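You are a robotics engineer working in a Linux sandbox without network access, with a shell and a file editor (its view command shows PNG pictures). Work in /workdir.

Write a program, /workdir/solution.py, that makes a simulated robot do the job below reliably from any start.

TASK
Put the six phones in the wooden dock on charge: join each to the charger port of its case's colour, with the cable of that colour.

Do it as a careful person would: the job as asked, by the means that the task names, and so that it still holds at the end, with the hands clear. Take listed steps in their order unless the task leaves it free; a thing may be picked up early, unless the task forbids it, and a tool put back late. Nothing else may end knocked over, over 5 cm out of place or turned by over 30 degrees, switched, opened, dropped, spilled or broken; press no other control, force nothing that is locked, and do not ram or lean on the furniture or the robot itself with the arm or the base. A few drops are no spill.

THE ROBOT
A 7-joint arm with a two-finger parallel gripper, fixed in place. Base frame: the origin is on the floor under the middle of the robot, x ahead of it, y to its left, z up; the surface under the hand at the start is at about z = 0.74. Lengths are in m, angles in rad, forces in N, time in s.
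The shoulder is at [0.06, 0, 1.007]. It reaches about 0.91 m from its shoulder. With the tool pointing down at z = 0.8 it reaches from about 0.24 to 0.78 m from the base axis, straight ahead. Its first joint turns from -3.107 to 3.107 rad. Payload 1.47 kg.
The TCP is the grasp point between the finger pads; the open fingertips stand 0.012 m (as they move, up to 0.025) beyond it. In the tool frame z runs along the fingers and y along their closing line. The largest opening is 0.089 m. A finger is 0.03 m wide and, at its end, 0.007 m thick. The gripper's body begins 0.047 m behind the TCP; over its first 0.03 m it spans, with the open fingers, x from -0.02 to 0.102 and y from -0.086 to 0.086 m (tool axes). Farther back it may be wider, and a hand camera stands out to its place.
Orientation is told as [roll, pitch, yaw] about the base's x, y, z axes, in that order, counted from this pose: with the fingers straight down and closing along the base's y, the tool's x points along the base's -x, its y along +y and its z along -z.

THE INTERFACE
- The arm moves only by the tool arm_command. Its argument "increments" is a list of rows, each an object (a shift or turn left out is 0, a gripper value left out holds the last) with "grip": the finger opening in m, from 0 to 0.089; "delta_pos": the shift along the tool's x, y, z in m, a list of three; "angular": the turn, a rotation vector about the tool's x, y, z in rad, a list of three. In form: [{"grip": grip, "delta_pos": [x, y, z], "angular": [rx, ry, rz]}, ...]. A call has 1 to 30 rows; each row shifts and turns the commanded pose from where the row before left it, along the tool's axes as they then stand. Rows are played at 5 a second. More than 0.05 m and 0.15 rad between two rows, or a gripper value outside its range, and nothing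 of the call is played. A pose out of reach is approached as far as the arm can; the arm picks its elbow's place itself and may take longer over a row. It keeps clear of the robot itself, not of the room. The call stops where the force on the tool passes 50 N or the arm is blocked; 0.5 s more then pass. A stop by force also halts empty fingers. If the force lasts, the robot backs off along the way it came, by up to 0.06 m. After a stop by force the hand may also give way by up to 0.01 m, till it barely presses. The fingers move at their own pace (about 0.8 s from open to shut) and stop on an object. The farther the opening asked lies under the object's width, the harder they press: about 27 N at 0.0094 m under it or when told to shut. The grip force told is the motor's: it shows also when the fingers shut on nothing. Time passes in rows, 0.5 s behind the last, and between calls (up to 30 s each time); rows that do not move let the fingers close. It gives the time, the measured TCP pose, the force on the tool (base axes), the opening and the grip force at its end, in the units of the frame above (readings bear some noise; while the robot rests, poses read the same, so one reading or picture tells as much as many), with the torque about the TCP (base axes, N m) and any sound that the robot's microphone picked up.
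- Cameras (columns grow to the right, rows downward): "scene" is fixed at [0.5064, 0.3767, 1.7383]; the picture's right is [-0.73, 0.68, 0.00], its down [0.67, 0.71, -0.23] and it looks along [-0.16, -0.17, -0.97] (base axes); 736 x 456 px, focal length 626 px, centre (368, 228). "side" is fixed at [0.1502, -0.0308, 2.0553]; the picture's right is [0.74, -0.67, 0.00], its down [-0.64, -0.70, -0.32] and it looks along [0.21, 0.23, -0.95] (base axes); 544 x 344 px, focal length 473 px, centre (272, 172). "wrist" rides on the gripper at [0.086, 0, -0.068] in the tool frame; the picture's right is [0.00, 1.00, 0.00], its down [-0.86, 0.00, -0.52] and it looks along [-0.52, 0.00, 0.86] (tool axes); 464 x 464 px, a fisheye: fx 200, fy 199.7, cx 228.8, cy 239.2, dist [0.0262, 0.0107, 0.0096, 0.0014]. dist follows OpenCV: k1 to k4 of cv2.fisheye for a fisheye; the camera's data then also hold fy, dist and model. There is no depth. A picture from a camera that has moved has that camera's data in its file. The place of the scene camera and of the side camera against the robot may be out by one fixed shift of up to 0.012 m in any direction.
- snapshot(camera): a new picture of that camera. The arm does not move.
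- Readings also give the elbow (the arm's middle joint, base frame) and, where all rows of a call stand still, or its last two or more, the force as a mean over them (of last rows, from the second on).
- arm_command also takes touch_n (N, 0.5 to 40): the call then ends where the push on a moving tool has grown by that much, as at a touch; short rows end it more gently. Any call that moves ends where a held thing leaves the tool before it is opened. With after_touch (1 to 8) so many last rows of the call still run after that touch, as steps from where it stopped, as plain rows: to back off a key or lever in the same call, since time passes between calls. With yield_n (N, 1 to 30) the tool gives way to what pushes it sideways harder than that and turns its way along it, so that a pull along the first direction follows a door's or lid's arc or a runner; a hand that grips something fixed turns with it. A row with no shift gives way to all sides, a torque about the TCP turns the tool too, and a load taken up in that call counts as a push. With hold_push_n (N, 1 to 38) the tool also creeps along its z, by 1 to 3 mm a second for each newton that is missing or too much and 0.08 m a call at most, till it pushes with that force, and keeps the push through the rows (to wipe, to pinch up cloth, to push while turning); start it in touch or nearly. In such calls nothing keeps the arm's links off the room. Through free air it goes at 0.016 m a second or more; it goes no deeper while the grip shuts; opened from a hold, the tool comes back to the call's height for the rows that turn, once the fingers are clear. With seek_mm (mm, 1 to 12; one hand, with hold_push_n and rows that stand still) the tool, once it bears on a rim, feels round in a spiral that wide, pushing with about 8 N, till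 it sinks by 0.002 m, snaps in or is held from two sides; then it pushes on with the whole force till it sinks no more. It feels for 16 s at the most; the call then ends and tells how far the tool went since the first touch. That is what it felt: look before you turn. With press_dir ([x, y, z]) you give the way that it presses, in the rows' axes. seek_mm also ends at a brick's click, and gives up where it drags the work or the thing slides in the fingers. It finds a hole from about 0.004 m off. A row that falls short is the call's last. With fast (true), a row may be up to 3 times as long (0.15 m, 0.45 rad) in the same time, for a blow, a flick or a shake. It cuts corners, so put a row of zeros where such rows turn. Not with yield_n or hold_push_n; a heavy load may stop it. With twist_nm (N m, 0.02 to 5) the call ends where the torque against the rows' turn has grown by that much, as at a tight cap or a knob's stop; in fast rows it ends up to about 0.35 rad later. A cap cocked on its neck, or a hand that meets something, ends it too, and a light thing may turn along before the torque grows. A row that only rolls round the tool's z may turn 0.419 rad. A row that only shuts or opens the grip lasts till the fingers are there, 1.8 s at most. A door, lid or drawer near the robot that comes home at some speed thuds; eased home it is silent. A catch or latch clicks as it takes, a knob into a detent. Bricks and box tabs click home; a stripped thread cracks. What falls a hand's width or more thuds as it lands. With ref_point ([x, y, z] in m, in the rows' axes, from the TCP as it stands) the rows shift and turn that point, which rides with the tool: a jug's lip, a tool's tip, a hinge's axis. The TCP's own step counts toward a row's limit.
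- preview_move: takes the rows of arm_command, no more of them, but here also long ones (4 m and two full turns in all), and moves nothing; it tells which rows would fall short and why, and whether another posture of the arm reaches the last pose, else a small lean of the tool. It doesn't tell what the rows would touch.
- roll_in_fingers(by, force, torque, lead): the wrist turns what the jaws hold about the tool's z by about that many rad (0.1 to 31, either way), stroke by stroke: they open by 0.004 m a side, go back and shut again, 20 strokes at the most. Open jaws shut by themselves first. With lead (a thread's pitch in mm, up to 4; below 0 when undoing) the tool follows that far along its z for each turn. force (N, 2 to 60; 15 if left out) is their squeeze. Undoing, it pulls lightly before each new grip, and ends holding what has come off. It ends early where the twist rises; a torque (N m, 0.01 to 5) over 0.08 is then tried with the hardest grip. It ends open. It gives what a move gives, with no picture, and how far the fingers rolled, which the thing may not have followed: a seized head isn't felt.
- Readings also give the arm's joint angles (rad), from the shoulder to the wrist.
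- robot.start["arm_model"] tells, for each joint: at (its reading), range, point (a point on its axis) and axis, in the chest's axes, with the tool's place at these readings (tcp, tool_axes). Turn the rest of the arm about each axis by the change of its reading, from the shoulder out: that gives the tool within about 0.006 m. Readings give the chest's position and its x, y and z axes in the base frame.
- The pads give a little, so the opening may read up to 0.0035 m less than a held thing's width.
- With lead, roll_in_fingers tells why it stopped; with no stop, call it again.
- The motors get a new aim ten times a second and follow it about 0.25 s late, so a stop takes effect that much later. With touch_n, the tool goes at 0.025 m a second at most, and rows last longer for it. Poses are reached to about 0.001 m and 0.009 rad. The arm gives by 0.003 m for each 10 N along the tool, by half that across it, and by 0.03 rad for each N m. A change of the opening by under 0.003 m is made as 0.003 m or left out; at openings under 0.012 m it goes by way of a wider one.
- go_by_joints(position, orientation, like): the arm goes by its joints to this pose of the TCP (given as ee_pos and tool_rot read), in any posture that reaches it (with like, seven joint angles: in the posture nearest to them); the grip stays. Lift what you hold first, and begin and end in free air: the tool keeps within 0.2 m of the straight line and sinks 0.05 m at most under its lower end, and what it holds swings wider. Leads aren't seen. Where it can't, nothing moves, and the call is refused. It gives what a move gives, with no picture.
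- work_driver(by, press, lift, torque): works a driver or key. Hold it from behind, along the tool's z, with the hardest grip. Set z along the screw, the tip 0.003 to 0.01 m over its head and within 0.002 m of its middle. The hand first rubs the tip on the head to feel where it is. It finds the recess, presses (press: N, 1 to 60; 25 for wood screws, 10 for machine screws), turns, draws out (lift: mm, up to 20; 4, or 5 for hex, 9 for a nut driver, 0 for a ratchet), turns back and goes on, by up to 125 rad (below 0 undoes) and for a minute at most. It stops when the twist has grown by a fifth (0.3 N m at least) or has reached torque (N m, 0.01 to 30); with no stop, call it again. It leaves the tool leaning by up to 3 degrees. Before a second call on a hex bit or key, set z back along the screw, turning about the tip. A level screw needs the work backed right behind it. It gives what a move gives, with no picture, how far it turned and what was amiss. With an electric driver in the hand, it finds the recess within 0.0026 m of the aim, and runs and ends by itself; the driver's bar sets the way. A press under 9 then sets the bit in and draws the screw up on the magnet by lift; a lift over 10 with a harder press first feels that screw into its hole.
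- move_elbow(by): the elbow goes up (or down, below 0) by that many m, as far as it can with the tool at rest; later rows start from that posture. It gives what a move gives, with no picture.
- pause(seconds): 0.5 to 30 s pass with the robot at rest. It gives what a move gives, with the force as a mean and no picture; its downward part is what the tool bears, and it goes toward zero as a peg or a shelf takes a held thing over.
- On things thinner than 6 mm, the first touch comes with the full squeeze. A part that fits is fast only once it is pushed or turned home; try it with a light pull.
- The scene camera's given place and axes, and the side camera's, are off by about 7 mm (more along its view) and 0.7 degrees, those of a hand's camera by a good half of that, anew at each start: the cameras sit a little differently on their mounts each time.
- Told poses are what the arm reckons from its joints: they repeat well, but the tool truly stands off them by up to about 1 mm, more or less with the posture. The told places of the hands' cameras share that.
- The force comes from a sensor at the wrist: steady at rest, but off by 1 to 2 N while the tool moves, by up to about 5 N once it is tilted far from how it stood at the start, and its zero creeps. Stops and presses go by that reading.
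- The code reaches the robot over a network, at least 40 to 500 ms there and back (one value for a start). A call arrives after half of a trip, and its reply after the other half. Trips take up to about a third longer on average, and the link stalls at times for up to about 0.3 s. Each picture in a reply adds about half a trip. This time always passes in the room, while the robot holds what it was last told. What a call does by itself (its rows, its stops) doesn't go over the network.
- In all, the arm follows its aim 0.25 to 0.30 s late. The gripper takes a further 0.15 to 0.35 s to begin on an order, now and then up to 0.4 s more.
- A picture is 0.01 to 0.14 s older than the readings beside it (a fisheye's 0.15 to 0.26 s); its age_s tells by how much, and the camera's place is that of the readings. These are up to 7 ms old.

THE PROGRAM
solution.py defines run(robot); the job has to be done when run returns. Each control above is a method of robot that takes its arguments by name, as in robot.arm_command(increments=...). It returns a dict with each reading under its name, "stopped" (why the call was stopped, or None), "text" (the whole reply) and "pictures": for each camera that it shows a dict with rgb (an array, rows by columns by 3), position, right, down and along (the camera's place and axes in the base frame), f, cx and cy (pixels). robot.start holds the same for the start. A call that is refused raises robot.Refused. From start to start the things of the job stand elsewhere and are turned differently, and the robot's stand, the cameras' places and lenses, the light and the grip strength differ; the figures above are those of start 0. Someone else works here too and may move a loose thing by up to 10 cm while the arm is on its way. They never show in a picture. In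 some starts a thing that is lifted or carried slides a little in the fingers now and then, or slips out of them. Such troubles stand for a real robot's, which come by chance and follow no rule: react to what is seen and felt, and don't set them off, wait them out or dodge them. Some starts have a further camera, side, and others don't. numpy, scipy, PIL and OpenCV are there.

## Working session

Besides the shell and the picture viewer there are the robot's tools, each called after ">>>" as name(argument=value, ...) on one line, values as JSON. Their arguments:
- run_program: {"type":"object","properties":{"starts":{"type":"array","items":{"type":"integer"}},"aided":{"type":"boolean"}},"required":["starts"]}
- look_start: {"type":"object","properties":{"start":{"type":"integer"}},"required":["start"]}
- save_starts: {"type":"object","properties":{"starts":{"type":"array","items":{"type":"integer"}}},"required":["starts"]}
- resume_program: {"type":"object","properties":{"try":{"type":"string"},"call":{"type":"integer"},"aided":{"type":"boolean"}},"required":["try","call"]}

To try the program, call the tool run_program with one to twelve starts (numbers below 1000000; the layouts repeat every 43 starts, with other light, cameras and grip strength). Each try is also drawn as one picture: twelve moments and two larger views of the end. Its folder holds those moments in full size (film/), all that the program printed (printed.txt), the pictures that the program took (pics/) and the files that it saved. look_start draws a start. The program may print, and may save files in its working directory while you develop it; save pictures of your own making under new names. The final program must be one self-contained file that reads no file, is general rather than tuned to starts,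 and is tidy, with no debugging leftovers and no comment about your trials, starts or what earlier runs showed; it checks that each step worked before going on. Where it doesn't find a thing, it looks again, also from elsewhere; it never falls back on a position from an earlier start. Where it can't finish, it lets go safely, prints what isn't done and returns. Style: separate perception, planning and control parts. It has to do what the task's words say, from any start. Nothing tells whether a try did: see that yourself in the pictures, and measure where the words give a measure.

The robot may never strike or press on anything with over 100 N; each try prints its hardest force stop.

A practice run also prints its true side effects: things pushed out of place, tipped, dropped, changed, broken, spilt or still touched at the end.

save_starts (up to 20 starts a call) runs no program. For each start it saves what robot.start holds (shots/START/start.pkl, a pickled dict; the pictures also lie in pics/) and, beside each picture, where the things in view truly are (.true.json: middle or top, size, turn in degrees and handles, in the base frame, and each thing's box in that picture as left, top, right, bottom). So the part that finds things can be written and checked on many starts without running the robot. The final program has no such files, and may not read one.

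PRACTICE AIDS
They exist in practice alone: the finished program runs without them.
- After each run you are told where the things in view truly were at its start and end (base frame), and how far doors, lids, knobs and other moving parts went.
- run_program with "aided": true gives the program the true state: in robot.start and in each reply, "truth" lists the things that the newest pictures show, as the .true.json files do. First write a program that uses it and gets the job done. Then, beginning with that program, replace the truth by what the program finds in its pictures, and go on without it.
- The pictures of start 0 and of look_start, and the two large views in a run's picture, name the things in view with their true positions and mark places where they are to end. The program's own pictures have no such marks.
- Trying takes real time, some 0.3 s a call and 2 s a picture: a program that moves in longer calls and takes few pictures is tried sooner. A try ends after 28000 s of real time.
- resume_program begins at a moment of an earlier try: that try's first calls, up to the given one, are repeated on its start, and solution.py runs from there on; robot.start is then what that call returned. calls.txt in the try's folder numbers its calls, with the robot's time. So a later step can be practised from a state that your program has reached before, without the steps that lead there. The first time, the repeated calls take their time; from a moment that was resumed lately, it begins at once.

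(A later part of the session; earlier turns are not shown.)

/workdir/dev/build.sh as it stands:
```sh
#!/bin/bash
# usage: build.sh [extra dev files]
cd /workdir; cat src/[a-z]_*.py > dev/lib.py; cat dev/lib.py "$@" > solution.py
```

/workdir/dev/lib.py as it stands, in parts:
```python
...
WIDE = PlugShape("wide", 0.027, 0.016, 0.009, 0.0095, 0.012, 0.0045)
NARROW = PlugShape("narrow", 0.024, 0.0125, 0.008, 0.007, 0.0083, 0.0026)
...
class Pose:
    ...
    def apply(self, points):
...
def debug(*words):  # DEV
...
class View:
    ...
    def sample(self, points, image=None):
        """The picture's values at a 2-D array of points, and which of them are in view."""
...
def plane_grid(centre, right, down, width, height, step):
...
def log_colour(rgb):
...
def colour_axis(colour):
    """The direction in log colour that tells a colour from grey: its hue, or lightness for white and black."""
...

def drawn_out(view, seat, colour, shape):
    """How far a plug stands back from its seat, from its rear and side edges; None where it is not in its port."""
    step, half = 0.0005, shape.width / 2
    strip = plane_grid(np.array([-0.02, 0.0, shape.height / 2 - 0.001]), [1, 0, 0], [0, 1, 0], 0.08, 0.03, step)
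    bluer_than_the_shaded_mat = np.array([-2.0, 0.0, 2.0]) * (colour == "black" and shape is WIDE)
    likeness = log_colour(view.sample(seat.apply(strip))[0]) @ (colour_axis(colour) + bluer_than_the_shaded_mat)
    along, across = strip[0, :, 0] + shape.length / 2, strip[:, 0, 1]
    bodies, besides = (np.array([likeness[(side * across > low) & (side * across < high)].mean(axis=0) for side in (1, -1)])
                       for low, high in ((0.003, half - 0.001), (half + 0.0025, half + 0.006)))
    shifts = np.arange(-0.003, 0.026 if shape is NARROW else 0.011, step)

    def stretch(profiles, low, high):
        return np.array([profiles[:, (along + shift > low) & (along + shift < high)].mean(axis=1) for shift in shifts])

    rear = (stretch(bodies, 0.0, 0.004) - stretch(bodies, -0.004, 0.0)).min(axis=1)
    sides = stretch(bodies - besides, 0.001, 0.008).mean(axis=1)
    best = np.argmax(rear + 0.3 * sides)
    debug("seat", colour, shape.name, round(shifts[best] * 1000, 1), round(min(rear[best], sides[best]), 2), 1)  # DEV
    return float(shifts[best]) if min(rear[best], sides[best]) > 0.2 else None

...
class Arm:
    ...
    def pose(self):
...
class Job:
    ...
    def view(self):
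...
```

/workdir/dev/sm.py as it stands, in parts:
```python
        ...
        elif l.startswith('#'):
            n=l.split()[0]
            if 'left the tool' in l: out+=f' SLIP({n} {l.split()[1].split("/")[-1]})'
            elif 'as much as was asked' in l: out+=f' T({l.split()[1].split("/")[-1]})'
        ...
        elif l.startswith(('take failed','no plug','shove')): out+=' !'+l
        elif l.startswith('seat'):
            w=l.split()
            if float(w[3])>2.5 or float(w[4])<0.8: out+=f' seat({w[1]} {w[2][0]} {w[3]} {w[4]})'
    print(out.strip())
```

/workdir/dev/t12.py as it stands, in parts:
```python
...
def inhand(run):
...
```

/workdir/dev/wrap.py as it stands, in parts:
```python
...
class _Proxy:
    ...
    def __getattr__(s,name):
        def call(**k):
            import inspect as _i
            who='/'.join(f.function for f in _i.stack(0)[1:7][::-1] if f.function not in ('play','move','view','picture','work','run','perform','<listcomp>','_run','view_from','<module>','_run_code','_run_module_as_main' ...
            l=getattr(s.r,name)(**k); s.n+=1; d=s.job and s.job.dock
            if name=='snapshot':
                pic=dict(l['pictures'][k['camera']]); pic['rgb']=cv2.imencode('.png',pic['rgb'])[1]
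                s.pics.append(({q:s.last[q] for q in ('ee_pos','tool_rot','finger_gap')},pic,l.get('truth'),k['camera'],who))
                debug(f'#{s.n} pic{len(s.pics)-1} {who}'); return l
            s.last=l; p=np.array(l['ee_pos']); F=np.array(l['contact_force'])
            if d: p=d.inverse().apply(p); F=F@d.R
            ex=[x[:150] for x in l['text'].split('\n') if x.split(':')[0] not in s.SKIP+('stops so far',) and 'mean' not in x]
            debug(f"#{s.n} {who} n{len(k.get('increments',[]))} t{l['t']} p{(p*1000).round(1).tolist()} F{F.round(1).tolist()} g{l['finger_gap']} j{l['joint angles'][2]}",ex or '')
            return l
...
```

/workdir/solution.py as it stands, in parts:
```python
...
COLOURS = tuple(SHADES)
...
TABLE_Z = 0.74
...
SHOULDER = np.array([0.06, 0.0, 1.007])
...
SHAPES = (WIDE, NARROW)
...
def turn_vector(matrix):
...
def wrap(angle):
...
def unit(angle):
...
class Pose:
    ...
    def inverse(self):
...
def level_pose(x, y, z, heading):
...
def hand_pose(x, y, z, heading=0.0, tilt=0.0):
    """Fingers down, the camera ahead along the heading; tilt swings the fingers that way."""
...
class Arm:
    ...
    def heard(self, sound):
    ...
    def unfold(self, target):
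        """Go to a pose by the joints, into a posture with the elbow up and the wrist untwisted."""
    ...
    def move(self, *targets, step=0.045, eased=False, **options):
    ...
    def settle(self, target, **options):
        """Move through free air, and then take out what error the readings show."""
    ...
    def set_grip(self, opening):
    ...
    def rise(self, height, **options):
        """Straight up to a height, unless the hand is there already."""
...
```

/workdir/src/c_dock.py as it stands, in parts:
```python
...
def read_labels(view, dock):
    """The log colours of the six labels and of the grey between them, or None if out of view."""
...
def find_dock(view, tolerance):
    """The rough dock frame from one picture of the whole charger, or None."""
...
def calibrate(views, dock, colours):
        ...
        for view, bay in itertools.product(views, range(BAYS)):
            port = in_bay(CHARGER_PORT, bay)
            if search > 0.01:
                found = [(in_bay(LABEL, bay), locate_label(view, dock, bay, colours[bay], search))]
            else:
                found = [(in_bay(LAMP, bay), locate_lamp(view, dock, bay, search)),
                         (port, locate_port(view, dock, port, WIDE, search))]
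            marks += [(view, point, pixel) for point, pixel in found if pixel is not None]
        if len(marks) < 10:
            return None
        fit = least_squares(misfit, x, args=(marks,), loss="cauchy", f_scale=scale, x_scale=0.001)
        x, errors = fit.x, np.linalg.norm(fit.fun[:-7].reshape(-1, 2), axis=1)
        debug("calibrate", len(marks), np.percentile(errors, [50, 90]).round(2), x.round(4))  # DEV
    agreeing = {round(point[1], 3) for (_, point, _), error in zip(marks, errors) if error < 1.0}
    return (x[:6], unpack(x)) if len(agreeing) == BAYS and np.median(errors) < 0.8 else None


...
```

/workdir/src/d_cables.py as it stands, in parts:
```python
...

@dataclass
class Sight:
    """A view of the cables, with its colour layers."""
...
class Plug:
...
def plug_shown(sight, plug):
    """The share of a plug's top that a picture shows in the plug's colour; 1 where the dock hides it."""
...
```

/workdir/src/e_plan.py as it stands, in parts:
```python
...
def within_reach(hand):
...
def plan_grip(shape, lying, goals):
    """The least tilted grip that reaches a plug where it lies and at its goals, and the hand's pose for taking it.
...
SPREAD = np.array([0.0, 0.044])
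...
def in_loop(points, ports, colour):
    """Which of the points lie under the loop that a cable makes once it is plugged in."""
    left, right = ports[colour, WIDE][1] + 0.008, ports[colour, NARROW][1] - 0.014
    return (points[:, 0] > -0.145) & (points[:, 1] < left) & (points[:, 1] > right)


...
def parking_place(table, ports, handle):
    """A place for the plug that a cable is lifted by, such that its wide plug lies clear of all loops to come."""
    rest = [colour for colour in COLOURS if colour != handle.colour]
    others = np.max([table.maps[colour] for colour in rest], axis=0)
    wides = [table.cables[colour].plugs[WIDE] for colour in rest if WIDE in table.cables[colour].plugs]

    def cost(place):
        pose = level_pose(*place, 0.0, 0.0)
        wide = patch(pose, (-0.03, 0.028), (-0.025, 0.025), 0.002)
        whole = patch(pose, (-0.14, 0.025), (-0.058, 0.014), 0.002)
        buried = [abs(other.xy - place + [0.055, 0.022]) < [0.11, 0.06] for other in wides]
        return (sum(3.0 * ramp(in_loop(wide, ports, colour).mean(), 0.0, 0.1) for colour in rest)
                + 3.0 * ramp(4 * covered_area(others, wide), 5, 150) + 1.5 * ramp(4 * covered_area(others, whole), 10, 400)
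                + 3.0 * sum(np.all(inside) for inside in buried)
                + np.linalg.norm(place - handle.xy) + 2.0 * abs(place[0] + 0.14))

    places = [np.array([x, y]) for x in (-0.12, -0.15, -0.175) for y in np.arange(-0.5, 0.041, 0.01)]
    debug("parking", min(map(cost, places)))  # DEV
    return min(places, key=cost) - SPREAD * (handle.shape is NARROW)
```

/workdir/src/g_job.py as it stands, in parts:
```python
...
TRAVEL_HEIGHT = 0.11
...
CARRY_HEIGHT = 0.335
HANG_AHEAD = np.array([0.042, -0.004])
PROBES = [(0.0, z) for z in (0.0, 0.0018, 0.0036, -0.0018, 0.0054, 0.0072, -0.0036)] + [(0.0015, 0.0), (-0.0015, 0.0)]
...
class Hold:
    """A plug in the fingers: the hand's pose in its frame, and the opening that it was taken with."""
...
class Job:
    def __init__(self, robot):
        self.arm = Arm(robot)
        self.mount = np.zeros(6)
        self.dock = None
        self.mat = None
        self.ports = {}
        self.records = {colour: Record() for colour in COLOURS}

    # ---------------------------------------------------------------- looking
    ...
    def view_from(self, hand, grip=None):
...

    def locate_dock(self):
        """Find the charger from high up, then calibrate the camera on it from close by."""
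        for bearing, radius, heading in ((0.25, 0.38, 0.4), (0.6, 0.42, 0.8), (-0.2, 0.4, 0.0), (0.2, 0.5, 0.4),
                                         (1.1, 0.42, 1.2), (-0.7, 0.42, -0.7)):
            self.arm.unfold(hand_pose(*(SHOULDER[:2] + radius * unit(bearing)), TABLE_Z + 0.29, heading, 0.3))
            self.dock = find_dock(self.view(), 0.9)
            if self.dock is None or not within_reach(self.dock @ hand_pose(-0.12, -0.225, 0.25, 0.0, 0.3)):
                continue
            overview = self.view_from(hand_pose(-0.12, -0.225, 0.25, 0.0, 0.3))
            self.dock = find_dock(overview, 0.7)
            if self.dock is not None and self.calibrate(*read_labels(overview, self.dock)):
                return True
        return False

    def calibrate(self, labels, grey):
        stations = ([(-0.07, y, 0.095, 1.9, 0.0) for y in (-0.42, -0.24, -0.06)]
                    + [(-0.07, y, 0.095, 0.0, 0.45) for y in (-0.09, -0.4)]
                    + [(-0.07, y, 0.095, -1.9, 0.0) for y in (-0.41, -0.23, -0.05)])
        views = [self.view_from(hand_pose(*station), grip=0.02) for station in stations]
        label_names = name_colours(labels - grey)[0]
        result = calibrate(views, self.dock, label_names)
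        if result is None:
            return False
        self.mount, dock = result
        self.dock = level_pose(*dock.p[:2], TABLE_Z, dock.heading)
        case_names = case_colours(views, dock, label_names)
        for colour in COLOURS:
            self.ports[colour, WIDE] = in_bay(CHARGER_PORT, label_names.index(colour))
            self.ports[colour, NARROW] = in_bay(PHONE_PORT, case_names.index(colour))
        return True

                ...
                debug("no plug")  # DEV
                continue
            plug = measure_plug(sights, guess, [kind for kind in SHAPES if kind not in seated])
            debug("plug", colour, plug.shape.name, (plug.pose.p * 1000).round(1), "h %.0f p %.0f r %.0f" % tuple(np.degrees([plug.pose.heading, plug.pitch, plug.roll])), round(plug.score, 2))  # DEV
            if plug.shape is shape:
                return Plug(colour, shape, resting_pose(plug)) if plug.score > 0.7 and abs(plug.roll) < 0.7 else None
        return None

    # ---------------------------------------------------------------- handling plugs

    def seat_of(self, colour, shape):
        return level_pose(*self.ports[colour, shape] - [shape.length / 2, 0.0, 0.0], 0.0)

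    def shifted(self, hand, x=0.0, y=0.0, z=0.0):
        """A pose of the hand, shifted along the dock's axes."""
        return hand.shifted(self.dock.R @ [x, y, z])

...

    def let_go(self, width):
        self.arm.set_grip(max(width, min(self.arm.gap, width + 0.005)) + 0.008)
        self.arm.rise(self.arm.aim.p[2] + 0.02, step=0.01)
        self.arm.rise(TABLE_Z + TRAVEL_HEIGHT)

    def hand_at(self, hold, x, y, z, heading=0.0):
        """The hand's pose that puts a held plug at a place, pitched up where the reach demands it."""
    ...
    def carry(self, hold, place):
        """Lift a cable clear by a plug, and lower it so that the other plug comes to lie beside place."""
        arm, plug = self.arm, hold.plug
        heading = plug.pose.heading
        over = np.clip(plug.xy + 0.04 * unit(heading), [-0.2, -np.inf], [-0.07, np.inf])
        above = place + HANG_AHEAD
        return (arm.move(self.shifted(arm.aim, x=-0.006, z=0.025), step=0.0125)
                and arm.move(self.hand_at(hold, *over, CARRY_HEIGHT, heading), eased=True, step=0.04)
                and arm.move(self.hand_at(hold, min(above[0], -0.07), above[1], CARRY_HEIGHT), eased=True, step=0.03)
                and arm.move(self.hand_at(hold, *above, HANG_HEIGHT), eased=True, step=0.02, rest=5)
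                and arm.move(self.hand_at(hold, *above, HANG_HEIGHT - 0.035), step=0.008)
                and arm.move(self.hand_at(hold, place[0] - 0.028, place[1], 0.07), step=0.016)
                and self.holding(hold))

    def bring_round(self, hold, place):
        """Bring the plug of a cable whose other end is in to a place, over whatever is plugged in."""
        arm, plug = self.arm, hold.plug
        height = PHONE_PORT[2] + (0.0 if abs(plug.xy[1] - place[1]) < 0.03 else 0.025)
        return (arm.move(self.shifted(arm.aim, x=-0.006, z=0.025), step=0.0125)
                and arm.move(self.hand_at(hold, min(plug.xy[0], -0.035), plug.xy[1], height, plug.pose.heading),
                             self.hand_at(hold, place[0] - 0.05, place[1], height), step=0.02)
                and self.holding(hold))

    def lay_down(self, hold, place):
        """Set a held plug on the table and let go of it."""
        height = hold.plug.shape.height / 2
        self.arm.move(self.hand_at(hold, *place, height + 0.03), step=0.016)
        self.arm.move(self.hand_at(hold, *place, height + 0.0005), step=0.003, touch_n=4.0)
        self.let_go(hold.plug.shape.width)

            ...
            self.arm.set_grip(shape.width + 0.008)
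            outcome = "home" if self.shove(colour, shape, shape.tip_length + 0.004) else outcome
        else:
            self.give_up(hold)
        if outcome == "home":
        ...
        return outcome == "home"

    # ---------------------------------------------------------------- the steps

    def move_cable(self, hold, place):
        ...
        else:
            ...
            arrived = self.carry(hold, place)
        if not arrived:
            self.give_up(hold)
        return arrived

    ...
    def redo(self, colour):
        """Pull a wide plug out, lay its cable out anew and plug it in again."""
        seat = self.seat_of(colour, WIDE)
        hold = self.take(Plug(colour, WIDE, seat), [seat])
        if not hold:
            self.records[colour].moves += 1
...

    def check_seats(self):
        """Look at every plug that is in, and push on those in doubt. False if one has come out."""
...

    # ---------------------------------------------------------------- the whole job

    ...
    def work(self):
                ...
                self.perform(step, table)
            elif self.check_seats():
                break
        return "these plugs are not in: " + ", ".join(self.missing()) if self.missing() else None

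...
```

View /workdir/tmp/m.png

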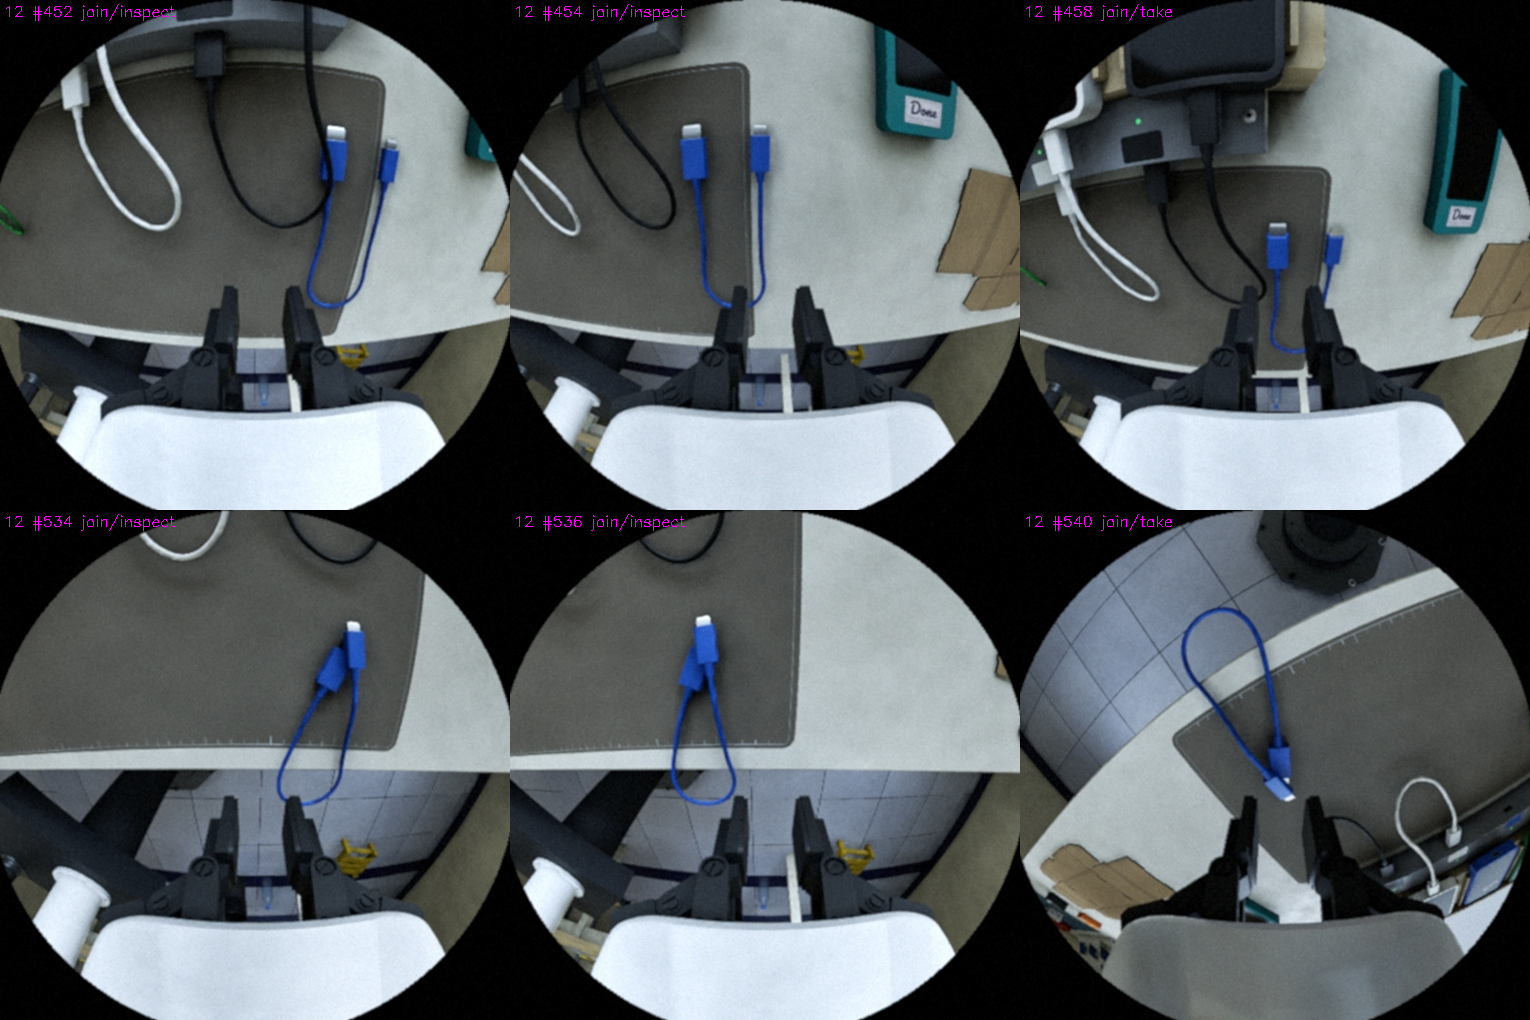

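```bash
cd /workdir; python - <<'EOF'
p='src/d_cables.py'; s=open(p).read()
old=s[s.index('def drawn_out'):]
new='''def plug_edges(view, pose, colour, shape, shifts):
    """How strongly a picture shows a plug's rear edge and its sides, were it drawn back from a pose by each shift."""
    half = shape.width / 2
    strip = plane_grid(np.array([-0.02, 0.0, shape.height / 2 - 0.001]), [1, 0, 0], [0, 1, 0], 0.08, 0.03, 0.0005)
    bluer_than_shaded_mat = np.array([-2.0, 0.0, 2.0]) * (colour == "black" and shape is WIDE)
    likeness = log_colour(view.sample(pose.apply(strip))[0]) @ (colour_axis(colour) + bluer_than_shaded_mat)
    along, across = strip[0, :, 0] + shape.length / 2, strip[:, 0, 1]

    def bands(low, high):
        return np.array([likeness[(side * across > low) & (side * across < high)].mean(axis=0) for side in (1, -1)])

    def stretch(profiles, low, high):
        return np.array([profiles[:, (along + shift > low) & (along + shift < high)].mean(axis=1) for shift in shifts])

    body, beside = bands(0.003, half - 0.001), bands(half + 0.0025, half + 0.006)
    rear = stretch(body, 0.0, 0.004) - stretch(body, -0.004, 0.0)
    return rear.min(axis=1), stretch(body - beside, 0.001, 0.008).mean(axis=1)


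def drawn_out(view, seat, colour, shape):
    """How far a plug stands back from its seat; None where it is not in its port."""
    shifts = np.arange(-0.003, 0.026 if shape is NARROW else 0.011, 0.0005)
    rear, sides = plug_edges(view, seat, colour, shape, shifts)
    best = np.argmax(rear + 0.3 * sides)
    debug("seat", colour, shape.name, round(shifts[best] * 1000, 1), round(min(rear[best], sides[best]), 2), 1)  # DEV
    return float(shifts[best]) if min(rear[best], sides[best]) > 0.2 else None


def has_slid(view, pose, colour, shape):
    """Whether a held plug's rear edge shows far from where it was taken."""
    shifts = np.arange(-0.02, 0.012, 0.0005)
    rear = plug_edges(view, pose, colour, shape, shifts)[0]
    debug("held", colour, shape.name, round(shifts[rear.argmax()] * 1000, 1), rear.max().round(2), rear[abs(shifts) < 0.004].max().round(2))  # DEV
    return rear[abs(shifts) < 0.004].max() < 0.5 * rear.max()
'''
s=s.replace(old,new); open(p,'w').write(s)
EOF
bash dev/build.sh dev/wrap.py; cd dev; cat > t18.py <<'EOF'
from t12 import *
import lib,io
R={}
for s in (0,1,2,4,6,8,9,11,12,13,14):
    run=f'017_start{s}'
    for n,col,shape,v,P,t,r in inhand(run):
        lib.debug.file=f=io.StringIO(); b=has_slid(v,P,col,shape); w=f.getvalue().split()
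        R.setdefault((col,shape.name),[]).append((float(w[3]),float(w[4])))
        if b or abs(float(w[3]))>2 or (t and abs(t[1]-90)>2): print(run,n,col,shape.name,b,w[3:],t)
for k in R: print(k,np.array(R[k])[:,0],np.array(R[k])[:,1].min())
EOF
python t18.py
```

```text
017_start0 768 green wide False ['-2.5', '0.61', '0.61'] (array([ 1.8,  0. , -2. ]), 92)
017_start1 54 green wide True ['-17.5', '0.55', '0.05'] (array([ 3.3,  0.5, -8.1]), 127)
017_start1 200 white narrow False ['-12.5', '0.2', '0.11'] (array([ 0.7, -0.3,  0.3]), 90)
017_start1 312 black wide False ['-1.5', '1.25', '1.25'] (array([ 1.3, -0.3,  0. ]), 95)
017_start2 544 white narrow True ['-11.0', '0.14', '0.03'] (array([-0.7,  0.4,  0. ]), 90)
017_start6 194 white wide False ['-2.0', '0.66', '0.66'] (array([ 0.4, -0.9, -0.8]), 95)
017_start6 222 white narrow False ['-3.0', '0.24', '0.24'] (array([ 0.2, -0.1, -1.8]), 94)
017_start6 366 black narrow False ['-4.0', '1.5', '1.5'] (array([-0.6, -0.4, -2.5]), 97)
017_start9 128 green wide False ['-2.5', '0.85', '0.85'] (array([ 2.3,  0.3, -0. ]), 90)
017_start9 156 green narrow False ['-2.5', '0.93', '0.93'] (array([1.2, 0. , 0.4]), 90)
017_start9 279 yellow wide False ['-3.0', '0.65', '0.65'] (array([ 1.8,  0.3, -0.1]), 90)
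017_start9 422 blue wide False ['-2.5', '1.03', '1.03'] []
017_start11 441 white wide False ['2.5', '0.42', '0.42'] (array([-0.5,  0.7,  0.1]), 90)
017_start11 471 white narrow False ['-12.0', '0.17', '0.11'] (array([-0.9,  0.3,  0.6]), 90)
017_start12 52 yellow wide False ['-2.5', '0.36', '0.36'] (array([ 1.4,  0. , -0.5]), 94)
017_start12 82 yellow narrow False ['-2.5', '0.43', '0.43'] (array([0.6, 0.4, 0. ]), 90)
017_start12 322 green wide False ['-3.0', '0.58', '0.58'] (array([ 1.6,  0. , -0.3]), 90)
017_start13 190 red wide False ['-3.0', '0.67', '0.67'] (array([ 0.9, -0.3, -0.9]), 98)
017_start13 291 yellow narrow False ['-3.5', '0.64', '0.64'] (array([ 0.4, -0.1, -1.4]), 92)
017_start13 363 white narrow True ['-13.0', '0.14', '0.04'] (array([-1.3,  0.2, -0.3]), 90)
017_start13 479 green wide False ['1.0', '0.9', '0.9'] (array([ 0.8, -0. ,  1.2]), 87)
017_start13 510 green narrow False ['-2.0', '0.78', '0.78'] (array([-0.2,  0. , -0.4]), 93)
017_start14 52 black wide False ['-2.5', '1.63', '1.63'] (array([ 1. ,  0.4, -0.5]), 94)
017_start14 188 red wide False ['-2.0', '0.61', '0.61'] (array([ 0.8,  0.5, -0.5]), 93)
017_start14 290 yellow narrow False ['-2.5', '0.65', '0.65'] (array([ 0.5, -0.2, -0.7]), 90)
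017_start14 396 white narrow True ['-13.0', '0.21', '0.03'] (array([-0.4, -0.5,  0.5]), 90)
017_start14 468 blue narrow False ['-2.5', '0.89', '0.89'] []
('red', 'wide') [-0.5 -1.  -1.5  0.  -1.5 -1.  -2.  -1.  -1.  -3.  -2. ] 0.43
('red', 'narrow') [-1.   0.  -1.   0.  -1.5 -0.5  0.  -0.5 -1.   0.  -2. ] 0.38
('yellow', 'wide') [-1.5 -1.5 -1.  -0.5 -1.5 -1.  -3.  -0.5 -2.5 -1.  -1. ] 0.36
('yellow', 'narrow') [ 0.5 -0.5  0.   0.  -1.5 -2.  -2.   0.5 -2.5 -3.5 -2.5] 0.43
('green', 'wide') [ -0.5  -2.5  -1.5  -0.5  -1.    0.5 -17.5   0.   -1.   -0.5  -0.5  -0.5  -1.   -1.   -1.   -2.5  -1.5  -3.    1.   -2. ] 0.55
('green', 'narrow') [-1.  -2.  -0.5 -0.5 -1.  -2.5 -2.   0.5 -2.  -1. ] 0.69
('white', 'wide') [ 1.5  0.   1.   1.  -2.   1.5  0.5  2.5  1.5  0.  -0.5] 0.21
('white', 'narrow') [ -0.5 -12.5 -11.    0.   -3.    1.5  -1.5 -12.    1.  -13.  -13. ] 0.14
('blue', 'wide') [ 0.  -1.5 -0.5 -0.5 -2.  -1.  -2.5 -2.   0.   0.5] 0.93
('blue', 'narrow') [-2.  -1.5 -1.5  0.  -1.  -2.  -0.5 -0.5  0.  -2.5] 0.89
('black', 'wide') [ 0.5 -1.5 -1.   1.5 -1.  -1.   0.5  1.   1.   0.5 -2.5] 1.0
('black', 'narrow') [-0.5 -1.5 -0.5 -0.5 -4.  -0.5 -0.5  0.5  1.5 -1.  -1.5] 1.18
```

```bash
cd /workdir; python - <<'EOF'
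def sub(p,old,new,cnt=1):
    s=open(p).read(); assert s.count(old)>=1,(p,old); open(p,'w').write(s.replace(old,new))
def cut(p,a,b,new):
    s=open(p).read(); i=s.index(a); j=s.index(b,i) if b else len(s); open(p,'w').write(s[:i]+new+s[j:])
sub('src/d_cables.py','''    return rear[abs(shifts) < 0.004].max() < 0.5 * rear.max()''','''    return rear.max() > 0.3 and rear[abs(shifts) < 0.005].max() < 0.4 * rear.max()''')
sub('src/c_dock.py','if len(marks) < 10:','if len(marks) < 8:')
sub('src/e_plan.py','ports[colour, NARROW][1] - 0.014','ports[colour, NARROW][1] - 0.022')
sub('src/e_plan.py','''    return min(places, key=cost) - SPREAD * (handle.shape is NARROW)''','''    return min(places, key=cost) - np.array([0.04, 0.024]) * (handle.shape is NARROW)''')
g='src/g_job.py'
cut(g,'HANG_AHEAD =','@dataclass','''HANG_AHEAD = {WIDE: np.array([0.042, -0.004]), NARROW: np.array([0.1, 0.0])}
PROBES = [(0.0, 0.0), (0.001, 0.0), (-0.001, 0.0), (0.0, 0.0025), (0.0, -0.0025), (0.0, 0.005),
          (0.001, 0.0025), (-0.001, 0.0025), (0.002, 0.0), (-0.002, 0.0)]
PUSH_STAGE = 0.0025
PUSH_LIMIT = 18.0
RIM_FORCE = 11.0
SIDE_GIVE = 0.0002
HOME_WITHIN = {WIDE: 0.0035, NARROW: 0.005}


''')
sub(g,'''        self.ports = {}
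''','''        self.ports = {}
        self.side_errors = []
''')
cut(g,'    def locate_dock','        label_names = name','''    def locate_dock(self):
        """Find the charger from high up, then calibrate the camera on it from close by."""
        lookouts = ((0.25, 0.38, 0.4), (0.6, 0.42, 0.8), (-0.2, 0.4, 0.0), (0.2, 0.5, 0.4), (1.1, 0.42, 1.2),
                    (-0.7, 0.42, -0.7))
        for attempt, (bearing, radius, heading) in enumerate(lookouts):
            self.arm.unfold(hand_pose(*(SHOULDER[:2] + radius * unit(bearing)), TABLE_Z + 0.29, heading, 0.3))
            self.dock = find_dock(self.view(), 0.9)
            change = 0.012 * (attempt % 3)
            ahead = hand_pose(-0.12 - 2 * change, -0.225 + change, 0.25, 0.0, 0.3)
            if self.dock is None or not within_reach(self.dock @ ahead):
                continue
            overview = self.view_from(ahead)
            self.dock = find_dock(overview, 0.7)
            if self.dock is not None and self.calibrate(*read_labels(overview, self.dock), change):
                return True
        return False

    def calibrate(self, labels, grey, change):
        stations = ([(y, 1.9, 0.0) for y in (-0.42, -0.24, -0.06)] + [(y, 0.0, 0.45) for y in (-0.09, -0.4)]
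                    + [(y, -1.9, 0.0) for y in (-0.41, -0.23, -0.05)])
        views = [self.view_from(hand_pose(-0.07 - change, y + change, 0.095, heading, tilt), grip=0.02)
                 for y, heading, tilt in stations]
''')
cut(g,'    # ---------------------------------------------------------------- handling plugs','    def let_go','''    def seat_gaps(self, colour, aside=0.0):
        """For both ports of a colour, how far the plug stands back from its seat; None where there is none."""
        self.arm.rise(TABLE_Z + TRAVEL_HEIGHT)
        y = np.mean([self.ports[colour, shape][1] for shape in SHAPES])
        view = self.view_from(hand_pose(-0.11 - abs(aside), y + aside, 0.11), grip=0.026)
        return {shape: drawn_out(view, self.dock @ self.seat_of(colour, shape), colour, shape) for shape in SHAPES}

    # ---------------------------------------------------------------- handling plugs

    def seat_of(self, colour, shape):
        return level_pose(*self.ports[colour, shape] - [shape.length / 2, 0.0, 0.0], 0.0)

    def shifted(self, hand, x=0.0, y=0.0, z=0.0):
        """A pose of the hand, shifted along the dock's axes."""
        return hand.shifted(self.dock.R @ [x, y, z])

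    def holding(self, hold):
        return abs(self.arm.gap - hold.gap) < 0.002

    def hold_is_true(self, hold):
        """Whether a plug still sits in the fingers much as it was taken."""
        plug = hold.plug
        return self.holding(hold) and not has_slid(self.view(), self.arm.pose @ hold.grip.inverse(), plug.colour, plug.shape)

    def take(self, plug, goals, loose=True):
        """Grip a plug by its sides. None, with the hand open and up, where that fails."""
        arm, shape = self.arm, plug.shape
        grip, taking = plan_grip(shape, self.dock @ plug.pose, [self.dock @ goal for goal in goals])
        debug("grip", (grip.p * 1000).round(1), turn_vector(grip.R.T @ hand_pose(0, 0, 0).R).round(2), taking.R[:, 2].round(2))  # DEV
        arm.rise(taking.p[2] + 0.075)
        arm.move(taking.shifted([0, 0, 0.075]), grip=shape.width + 0.009)
        arm.move(taking.shifted([0, 0, 0.06]), rest=2)
        if not loose or plug_shown(Sight(self.view(), self.dock), plug) > 0.4:
            arm.settle(taking.shifted([0, 0, 0.04]))
            if arm.move(taking.shifted([0, 0, 0.008]), step=0.005, touch_n=5.0):
                arm.move(taking, step=0.002, touch_n=5.0, rest=1)
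            if 0.0015 < arm.pose.p[2] - taking.p[2] < 0.004:
                arm.move(arm.pose.shifted([0, 0, 0.0005]), rest=1)
            short = arm.pose.p[2] - taking.p[2]
            if short < 0.0045:
                arm.set_grip(0.0)
                debug("grip force", arm.reading["gripper_force"], round(short * 1000, 1))  # DEV
                if not arm.reading["stopped"] and abs(arm.gap - shape.width) < 0.0014:
                    return Hold(plug, grip.shifted([0, 0, short]), arm.gap)
        debug("take failed", arm.gap)  # DEV
        self.let_go(shape.width)
        return None

''')
sub(g,'above = place + HANG_AHEAD\n','above = place + HANG_AHEAD[plug.shape]\n')
sub(g,'''z=0.025), step=0.0125)
                and arm.move(self.hand_at(hold, *over''','''z=0.025), step=0.0125)
                and arm.move(self.hand_at(hold, *over''')
sub(g,'''place[1], 0.07), step=0.016)
                and self.holding(hold))''','''place[1], 0.07), step=0.016, rest=2))''')
sub(g,'''place[1], height), step=0.02)
                and self.holding(hold))''','''place[1], height), step=0.02, rest=2))''')
cut(g,'    def lay_down','    # ---------------------------------------------------------------- the steps','''    def lay_down(self, hold, place, clearance=0.0005):
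        """Set a held plug on the table and let go of it."""
        height = hold.plug.shape.height / 2
        self.arm.move(self.hand_at(hold, *place, height + 0.03), step=0.016)
        self.arm.move(self.hand_at(hold, *place, height + clearance), step=0.003, touch_n=3.0)
        self.let_go(hold.plug.shape.width)

    def give_up(self, hold):
        """Free the hand. A plug that is still held may sit askew, so it is let go a little above the table."""
        if self.holding(hold):
            here = (self.dock.inverse() @ self.arm.pose @ hold.grip.inverse()).p
            place = [min(here[0] - 0.015, -0.045), here[1]]
            self.arm.move(self.hand_at(hold, *place, here[2]), step=0.008)
            self.lay_down(hold, place, clearance=0.015)
        else:
            self.let_go(hold.plug.shape.width)

    # ---------------------------------------------------------------- pushing plugs home

    def press(self, line, travel, probing):
        """Push toward the dock in stages, along a line and then giving way to side forces, and take the load off.

        Returns "home" at a snap, else "inside" where the hand got on under load, else "stopped" or "free".
        """
        arm, inward = self.arm, self.dock.R[:, 0]
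        at_rest, push, gained, outcome = arm.force, 0.0, 0.0, "free"
        for stage in range(round(travel / PUSH_STAGE)):
            before, loaded = arm.pose.p, push > 2.5
            aside = SIDE_GIVE * (arm.force - at_rest) if loaded else 0.6 * (line.p - before) * (stage < 2)
            moved = arm.move(arm.aim.shifted(aside + (PUSH_STAGE - aside @ inward) * inward), step=0.0015, rest=2)
            push = (at_rest - arm.force) @ inward
            gained += loaded * (arm.pose.p - before) @ inward
            if push > 2.5:
                outcome = "inside" if gained > 0.001 else "stopped"
            if arm.heard("snap"):
                outcome = "home"
            if outcome == "home" or not moved or push > (RIM_FORCE if probing and outcome == "stopped" else PUSH_LIMIT):
                break
        debug("press", outcome, round(push, 1), round(gained * 1000, 1))  # DEV
        arm.move(arm.pose, step=0.004, rest=1)
        return "stopped" if outcome == "inside" and gained < 0.003 else outcome

    def insert(self, hold):
        """Push a held plug into its port, trying to all sides where it meets the rim."""
        arm, shape = self.arm, hold.plug.shape
        home = self.dock @ self.seat_of(hold.plug.colour, shape) @ hold.grip
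        mouth = self.shifted(home, x=-shape.tip_length, y=np.median(self.side_errors or [0.0]))
        if not arm.move(self.shifted(mouth, x=-0.024 if shape is NARROW else -0.014), step=0.02):
            return "free"
        for y, z in PROBES:
            start = self.shifted(mouth, x=-0.004, y=y, z=z)
            if not (arm.settle(start, step=0.004) and self.holding(hold)):
                return "free"
            outcome = self.press(start, shape.tip_length + 0.019, probing=True)
            if outcome != "stopped":
                break
            arm.move(self.shifted(arm.aim, x=-0.006), step=0.003)
        if outcome == "home" and shape is WIDE:
            self.side_errors.append(np.clip((arm.pose.p - home.p) @ self.dock.R[:, 1], -0.001, 0.001))
        return outcome

    def push_home(self, colour, shape):
        """Take a plug that sticks in its port farther back, and push it on. True once it is home."""
        seat = self.seat_of(colour, shape)
        for attempt in range(3):
            out = self.seat_gaps(colour)[shape]
            if out is None or (attempt and out < HOME_WITHIN[shape]):
                return out is not None
            hold = self.take(Plug(colour, shape, seat.shifted([-out - 0.004, 0.0, 0.0])), [seat], loose=False)
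            if hold:
                outcome = self.press(self.arm.pose, out + 0.015, probing=False)
                self.let_go(shape.width)
                if outcome == "home":
                    return True
        return False

    def plug_in(self, hold):
        """Push a held plug home and let go of it; one that finds no way in is laid down for another try."""
        colour, shape = hold.plug.colour, hold.plug.shape
        outcome = self.insert(hold)
        if outcome in ("home", "inside"):
            self.let_go(shape.width)
        else:
            self.give_up(hold)
        home = outcome == "home" or (outcome == "inside" and self.push_home(colour, shape))
        if home:
            self.records[colour].seated.add(shape)
        return home

''')
sub(g,'''        if not arrived:
            self.give_up(hold)
        return arrived''','''        if arrived and self.hold_is_true(hold):
            return True
        self.give_up(hold)
        return False''')
sub(g,'''        seat = self.seat_of(colour, WIDE)
        hold = self.take(Plug(colour, WIDE, seat), [seat])
''','''        self.check_seats([colour])
        if self.records[colour].seated != {WIDE}:
            return False
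        seat = self.seat_of(colour, WIDE)
        hold = self.take(Plug(colour, WIDE, seat), [seat], loose=False)
''')
cut(g,'    def check_seats','    # ---------------------------------------------------------------- the whole job','''    def check_seats(self, colours):
        """Look at the ports of these colours, push on plugs that are not quite in, and correct the records."""
        for colour in sorted(colours, key=lambda colour: self.ports[colour, WIDE][1]):
            seated, gaps = self.records[colour].seated, self.seat_gaps(colour)
            for aside in (0.025, -0.025):
                if any(gaps[shape] is None for shape in seated):
                    gaps.update({shape: out for shape, out in self.seat_gaps(colour, aside).items() if out is not None})
            for shape, out in gaps.items():
                if out is not None and ((shape in seated and out < HOME_WITHIN[shape]) or self.push_home(colour, shape)):
                    seated.add(shape)
                else:
                    seated.discard(shape)

''')
sub(g,'''            elif self.check_seats():
                break
''','''            else:
                missing = self.missing()
                self.check_seats(COLOURS)
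                if self.missing() == missing or not self.missing():
                    break
''')
EOF
cat > dev/x3.py <<'EOF'

# ---- deliberate drops, to practise recovery
_plain=_Proxy.__getattr__
def _dropping(s,name):
    call=_plain(s,name)
    def wrapped(**k):
        import inspect as _i
        fs=[f.function for f in _i.stack(0)[1:6]]
        if not hasattr(s,'rng'): s.rng=np.random.default_rng(int(s.start['pictures']['wrist']['rgb'].sum())); s.drops=0
        rows=k.get('increments',[])
        if name=='arm_command' and s.drops<4 and ('carry' in fs or 'bring_round' in fs) and s.rng.random()<len(rows)*(0.008 if 'carry' in fs else 0.012):
            j=int(s.rng.integers(len(rows))); rows=[dict(r) for r in rows[:j+3]]; rows[max(j-1,0)]['grip']=0.024
            l=dict(call(increments=rows+[{}]*2*(len(rows)<28))); s.drops+=1; debug('DROP',s.n); l['stopped']='dropped'; return l
        return call(**k)
    return wrapped
_Proxy.__getattr__=_dropping
EOF
python - <<'EOF'
p='/workdir/dev/wrap.py'; s=open(p).read()
s=s.replace("'_run','view_from'","'_run','wrapped','view_from'"); open(p,'w').write(s)
p='/workdir/dev/sm.py'; s=open(p).read()
s=s.replace("        elif l.startswith('seat'):\n            w=l.split()\n            if float(w[3])>2.5 or float(w[4])<0.8: out+=f' seat({w[1]} {w[2][0]} {w[3]} {w[4]})'\n",
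"""        elif l.startswith('seat'):
            w=l.split()
            if float(w[3])>3.2 or float(w[4])<0.3: out+=f' seat({w[1]} {w[2][0]} {w[3]} {w[4]})'
        elif l.startswith('held'):
            w=l.split()
            if abs(float(w[3]))>3.5 and float(w[4])>0.25: out+=f' held({w[3]} {w[4]} {w[5]})'
        elif l.startswith('DROP'): out+=f' DROP({n} z{z})'
        elif l.startswith(('Trouble','ERR')): out+=' '+l
""").replace("            n=l.split()[0]\n","            n=l.split()[0]; m=re.search(r' p\\[(.*?)\\]',l)\n            if m: z=[round(float(x)) for x in m[1].split(',')]\n")
open(p,'w').write(s)
EOF
bash dev/build.sh dev/wrap.py dev/x3.py; python -c "import ast;ast.parse(open('solution.py').read())"; sed -n '/def perform/,$p' src/g_job.py
```

```text
    def perform(self, step, table):
        colour, shape, record = step.colour, step.shape, self.records[step.colour]
        plugs = sorted(table.cables[colour].plugs.values(), key=lambda plug: plug.shape is not shape)
        places = [plug.xy for plug in plugs]
        if step.kind == "park":
            done = self.park(colour, shape, places, step.place)
        else:
            done = self.join(colour, shape, places) if step.kind == "join" else self.redo(colour)
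            if done and NARROW not in record.seated:
                shape = NARROW
                done = self.join(colour, shape, [self.seat_of(colour, WIDE).p[:2] - SPREAD - [0.015, 0.0]])
        if not done:
            record.faults[shape] += 1

    def check_seats(self, colours):
        """Look at the ports of these colours, push on plugs that are not quite in, and correct the records."""
        for colour in sorted(colours, key=lambda colour: self.ports[colour, WIDE][1]):
            seated, gaps = self.records[colour].seated, self.seat_gaps(colour)
            for aside in (0.025, -0.025):
                if any(gaps[shape] is None for shape in seated):
                    gaps.update({shape: out for shape, out in self.seat_gaps(colour, aside).items() if out is not None})
            for shape, out in gaps.items():
                if out is not None and ((shape in seated and out < HOME_WITHIN[shape]) or self.push_home(colour, shape)):
                    seated.add(shape)
                else:
                    seated.discard(shape)

    # ---------------------------------------------------------------- the whole job

    def missing(self):
        return [f"{colour} {shape.name}" for colour in COLOURS for shape in SHAPES if shape not in self.records[colour].seated]

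    def work(self):
        """Do the job. Returns what is not done, or None."""
        if not self.locate_dock():
            return "the charger was not found"
        for _ in range(40):
            table = self.survey() if self.missing() else None
            step = table and choose_step(table, self.ports, self.records)
            if step:
                debug("STEP", step.kind, step.colour, step.shape.name, step.place, {c: {s.name: p.xy.round(3).tolist() for s, p in k.plugs.items()} for c, k in table.cables.items() if c == step.colour})  # DEV
                self.perform(step, table)
            else:
                missing = self.missing()
                self.check_seats(COLOURS)
                if self.missing() == missing or not self.missing():
                    break
        return "these plugs are not in: " + ", ".join(self.missing()) if self.missing() else None


def run(robot):
    job = Job(robot)
    trouble = job.work()
    job.arm.rise(TABLE_Z + 0.2)
    print(f"Not done: {trouble}." if trouble else "All six phones are on charge.")
```

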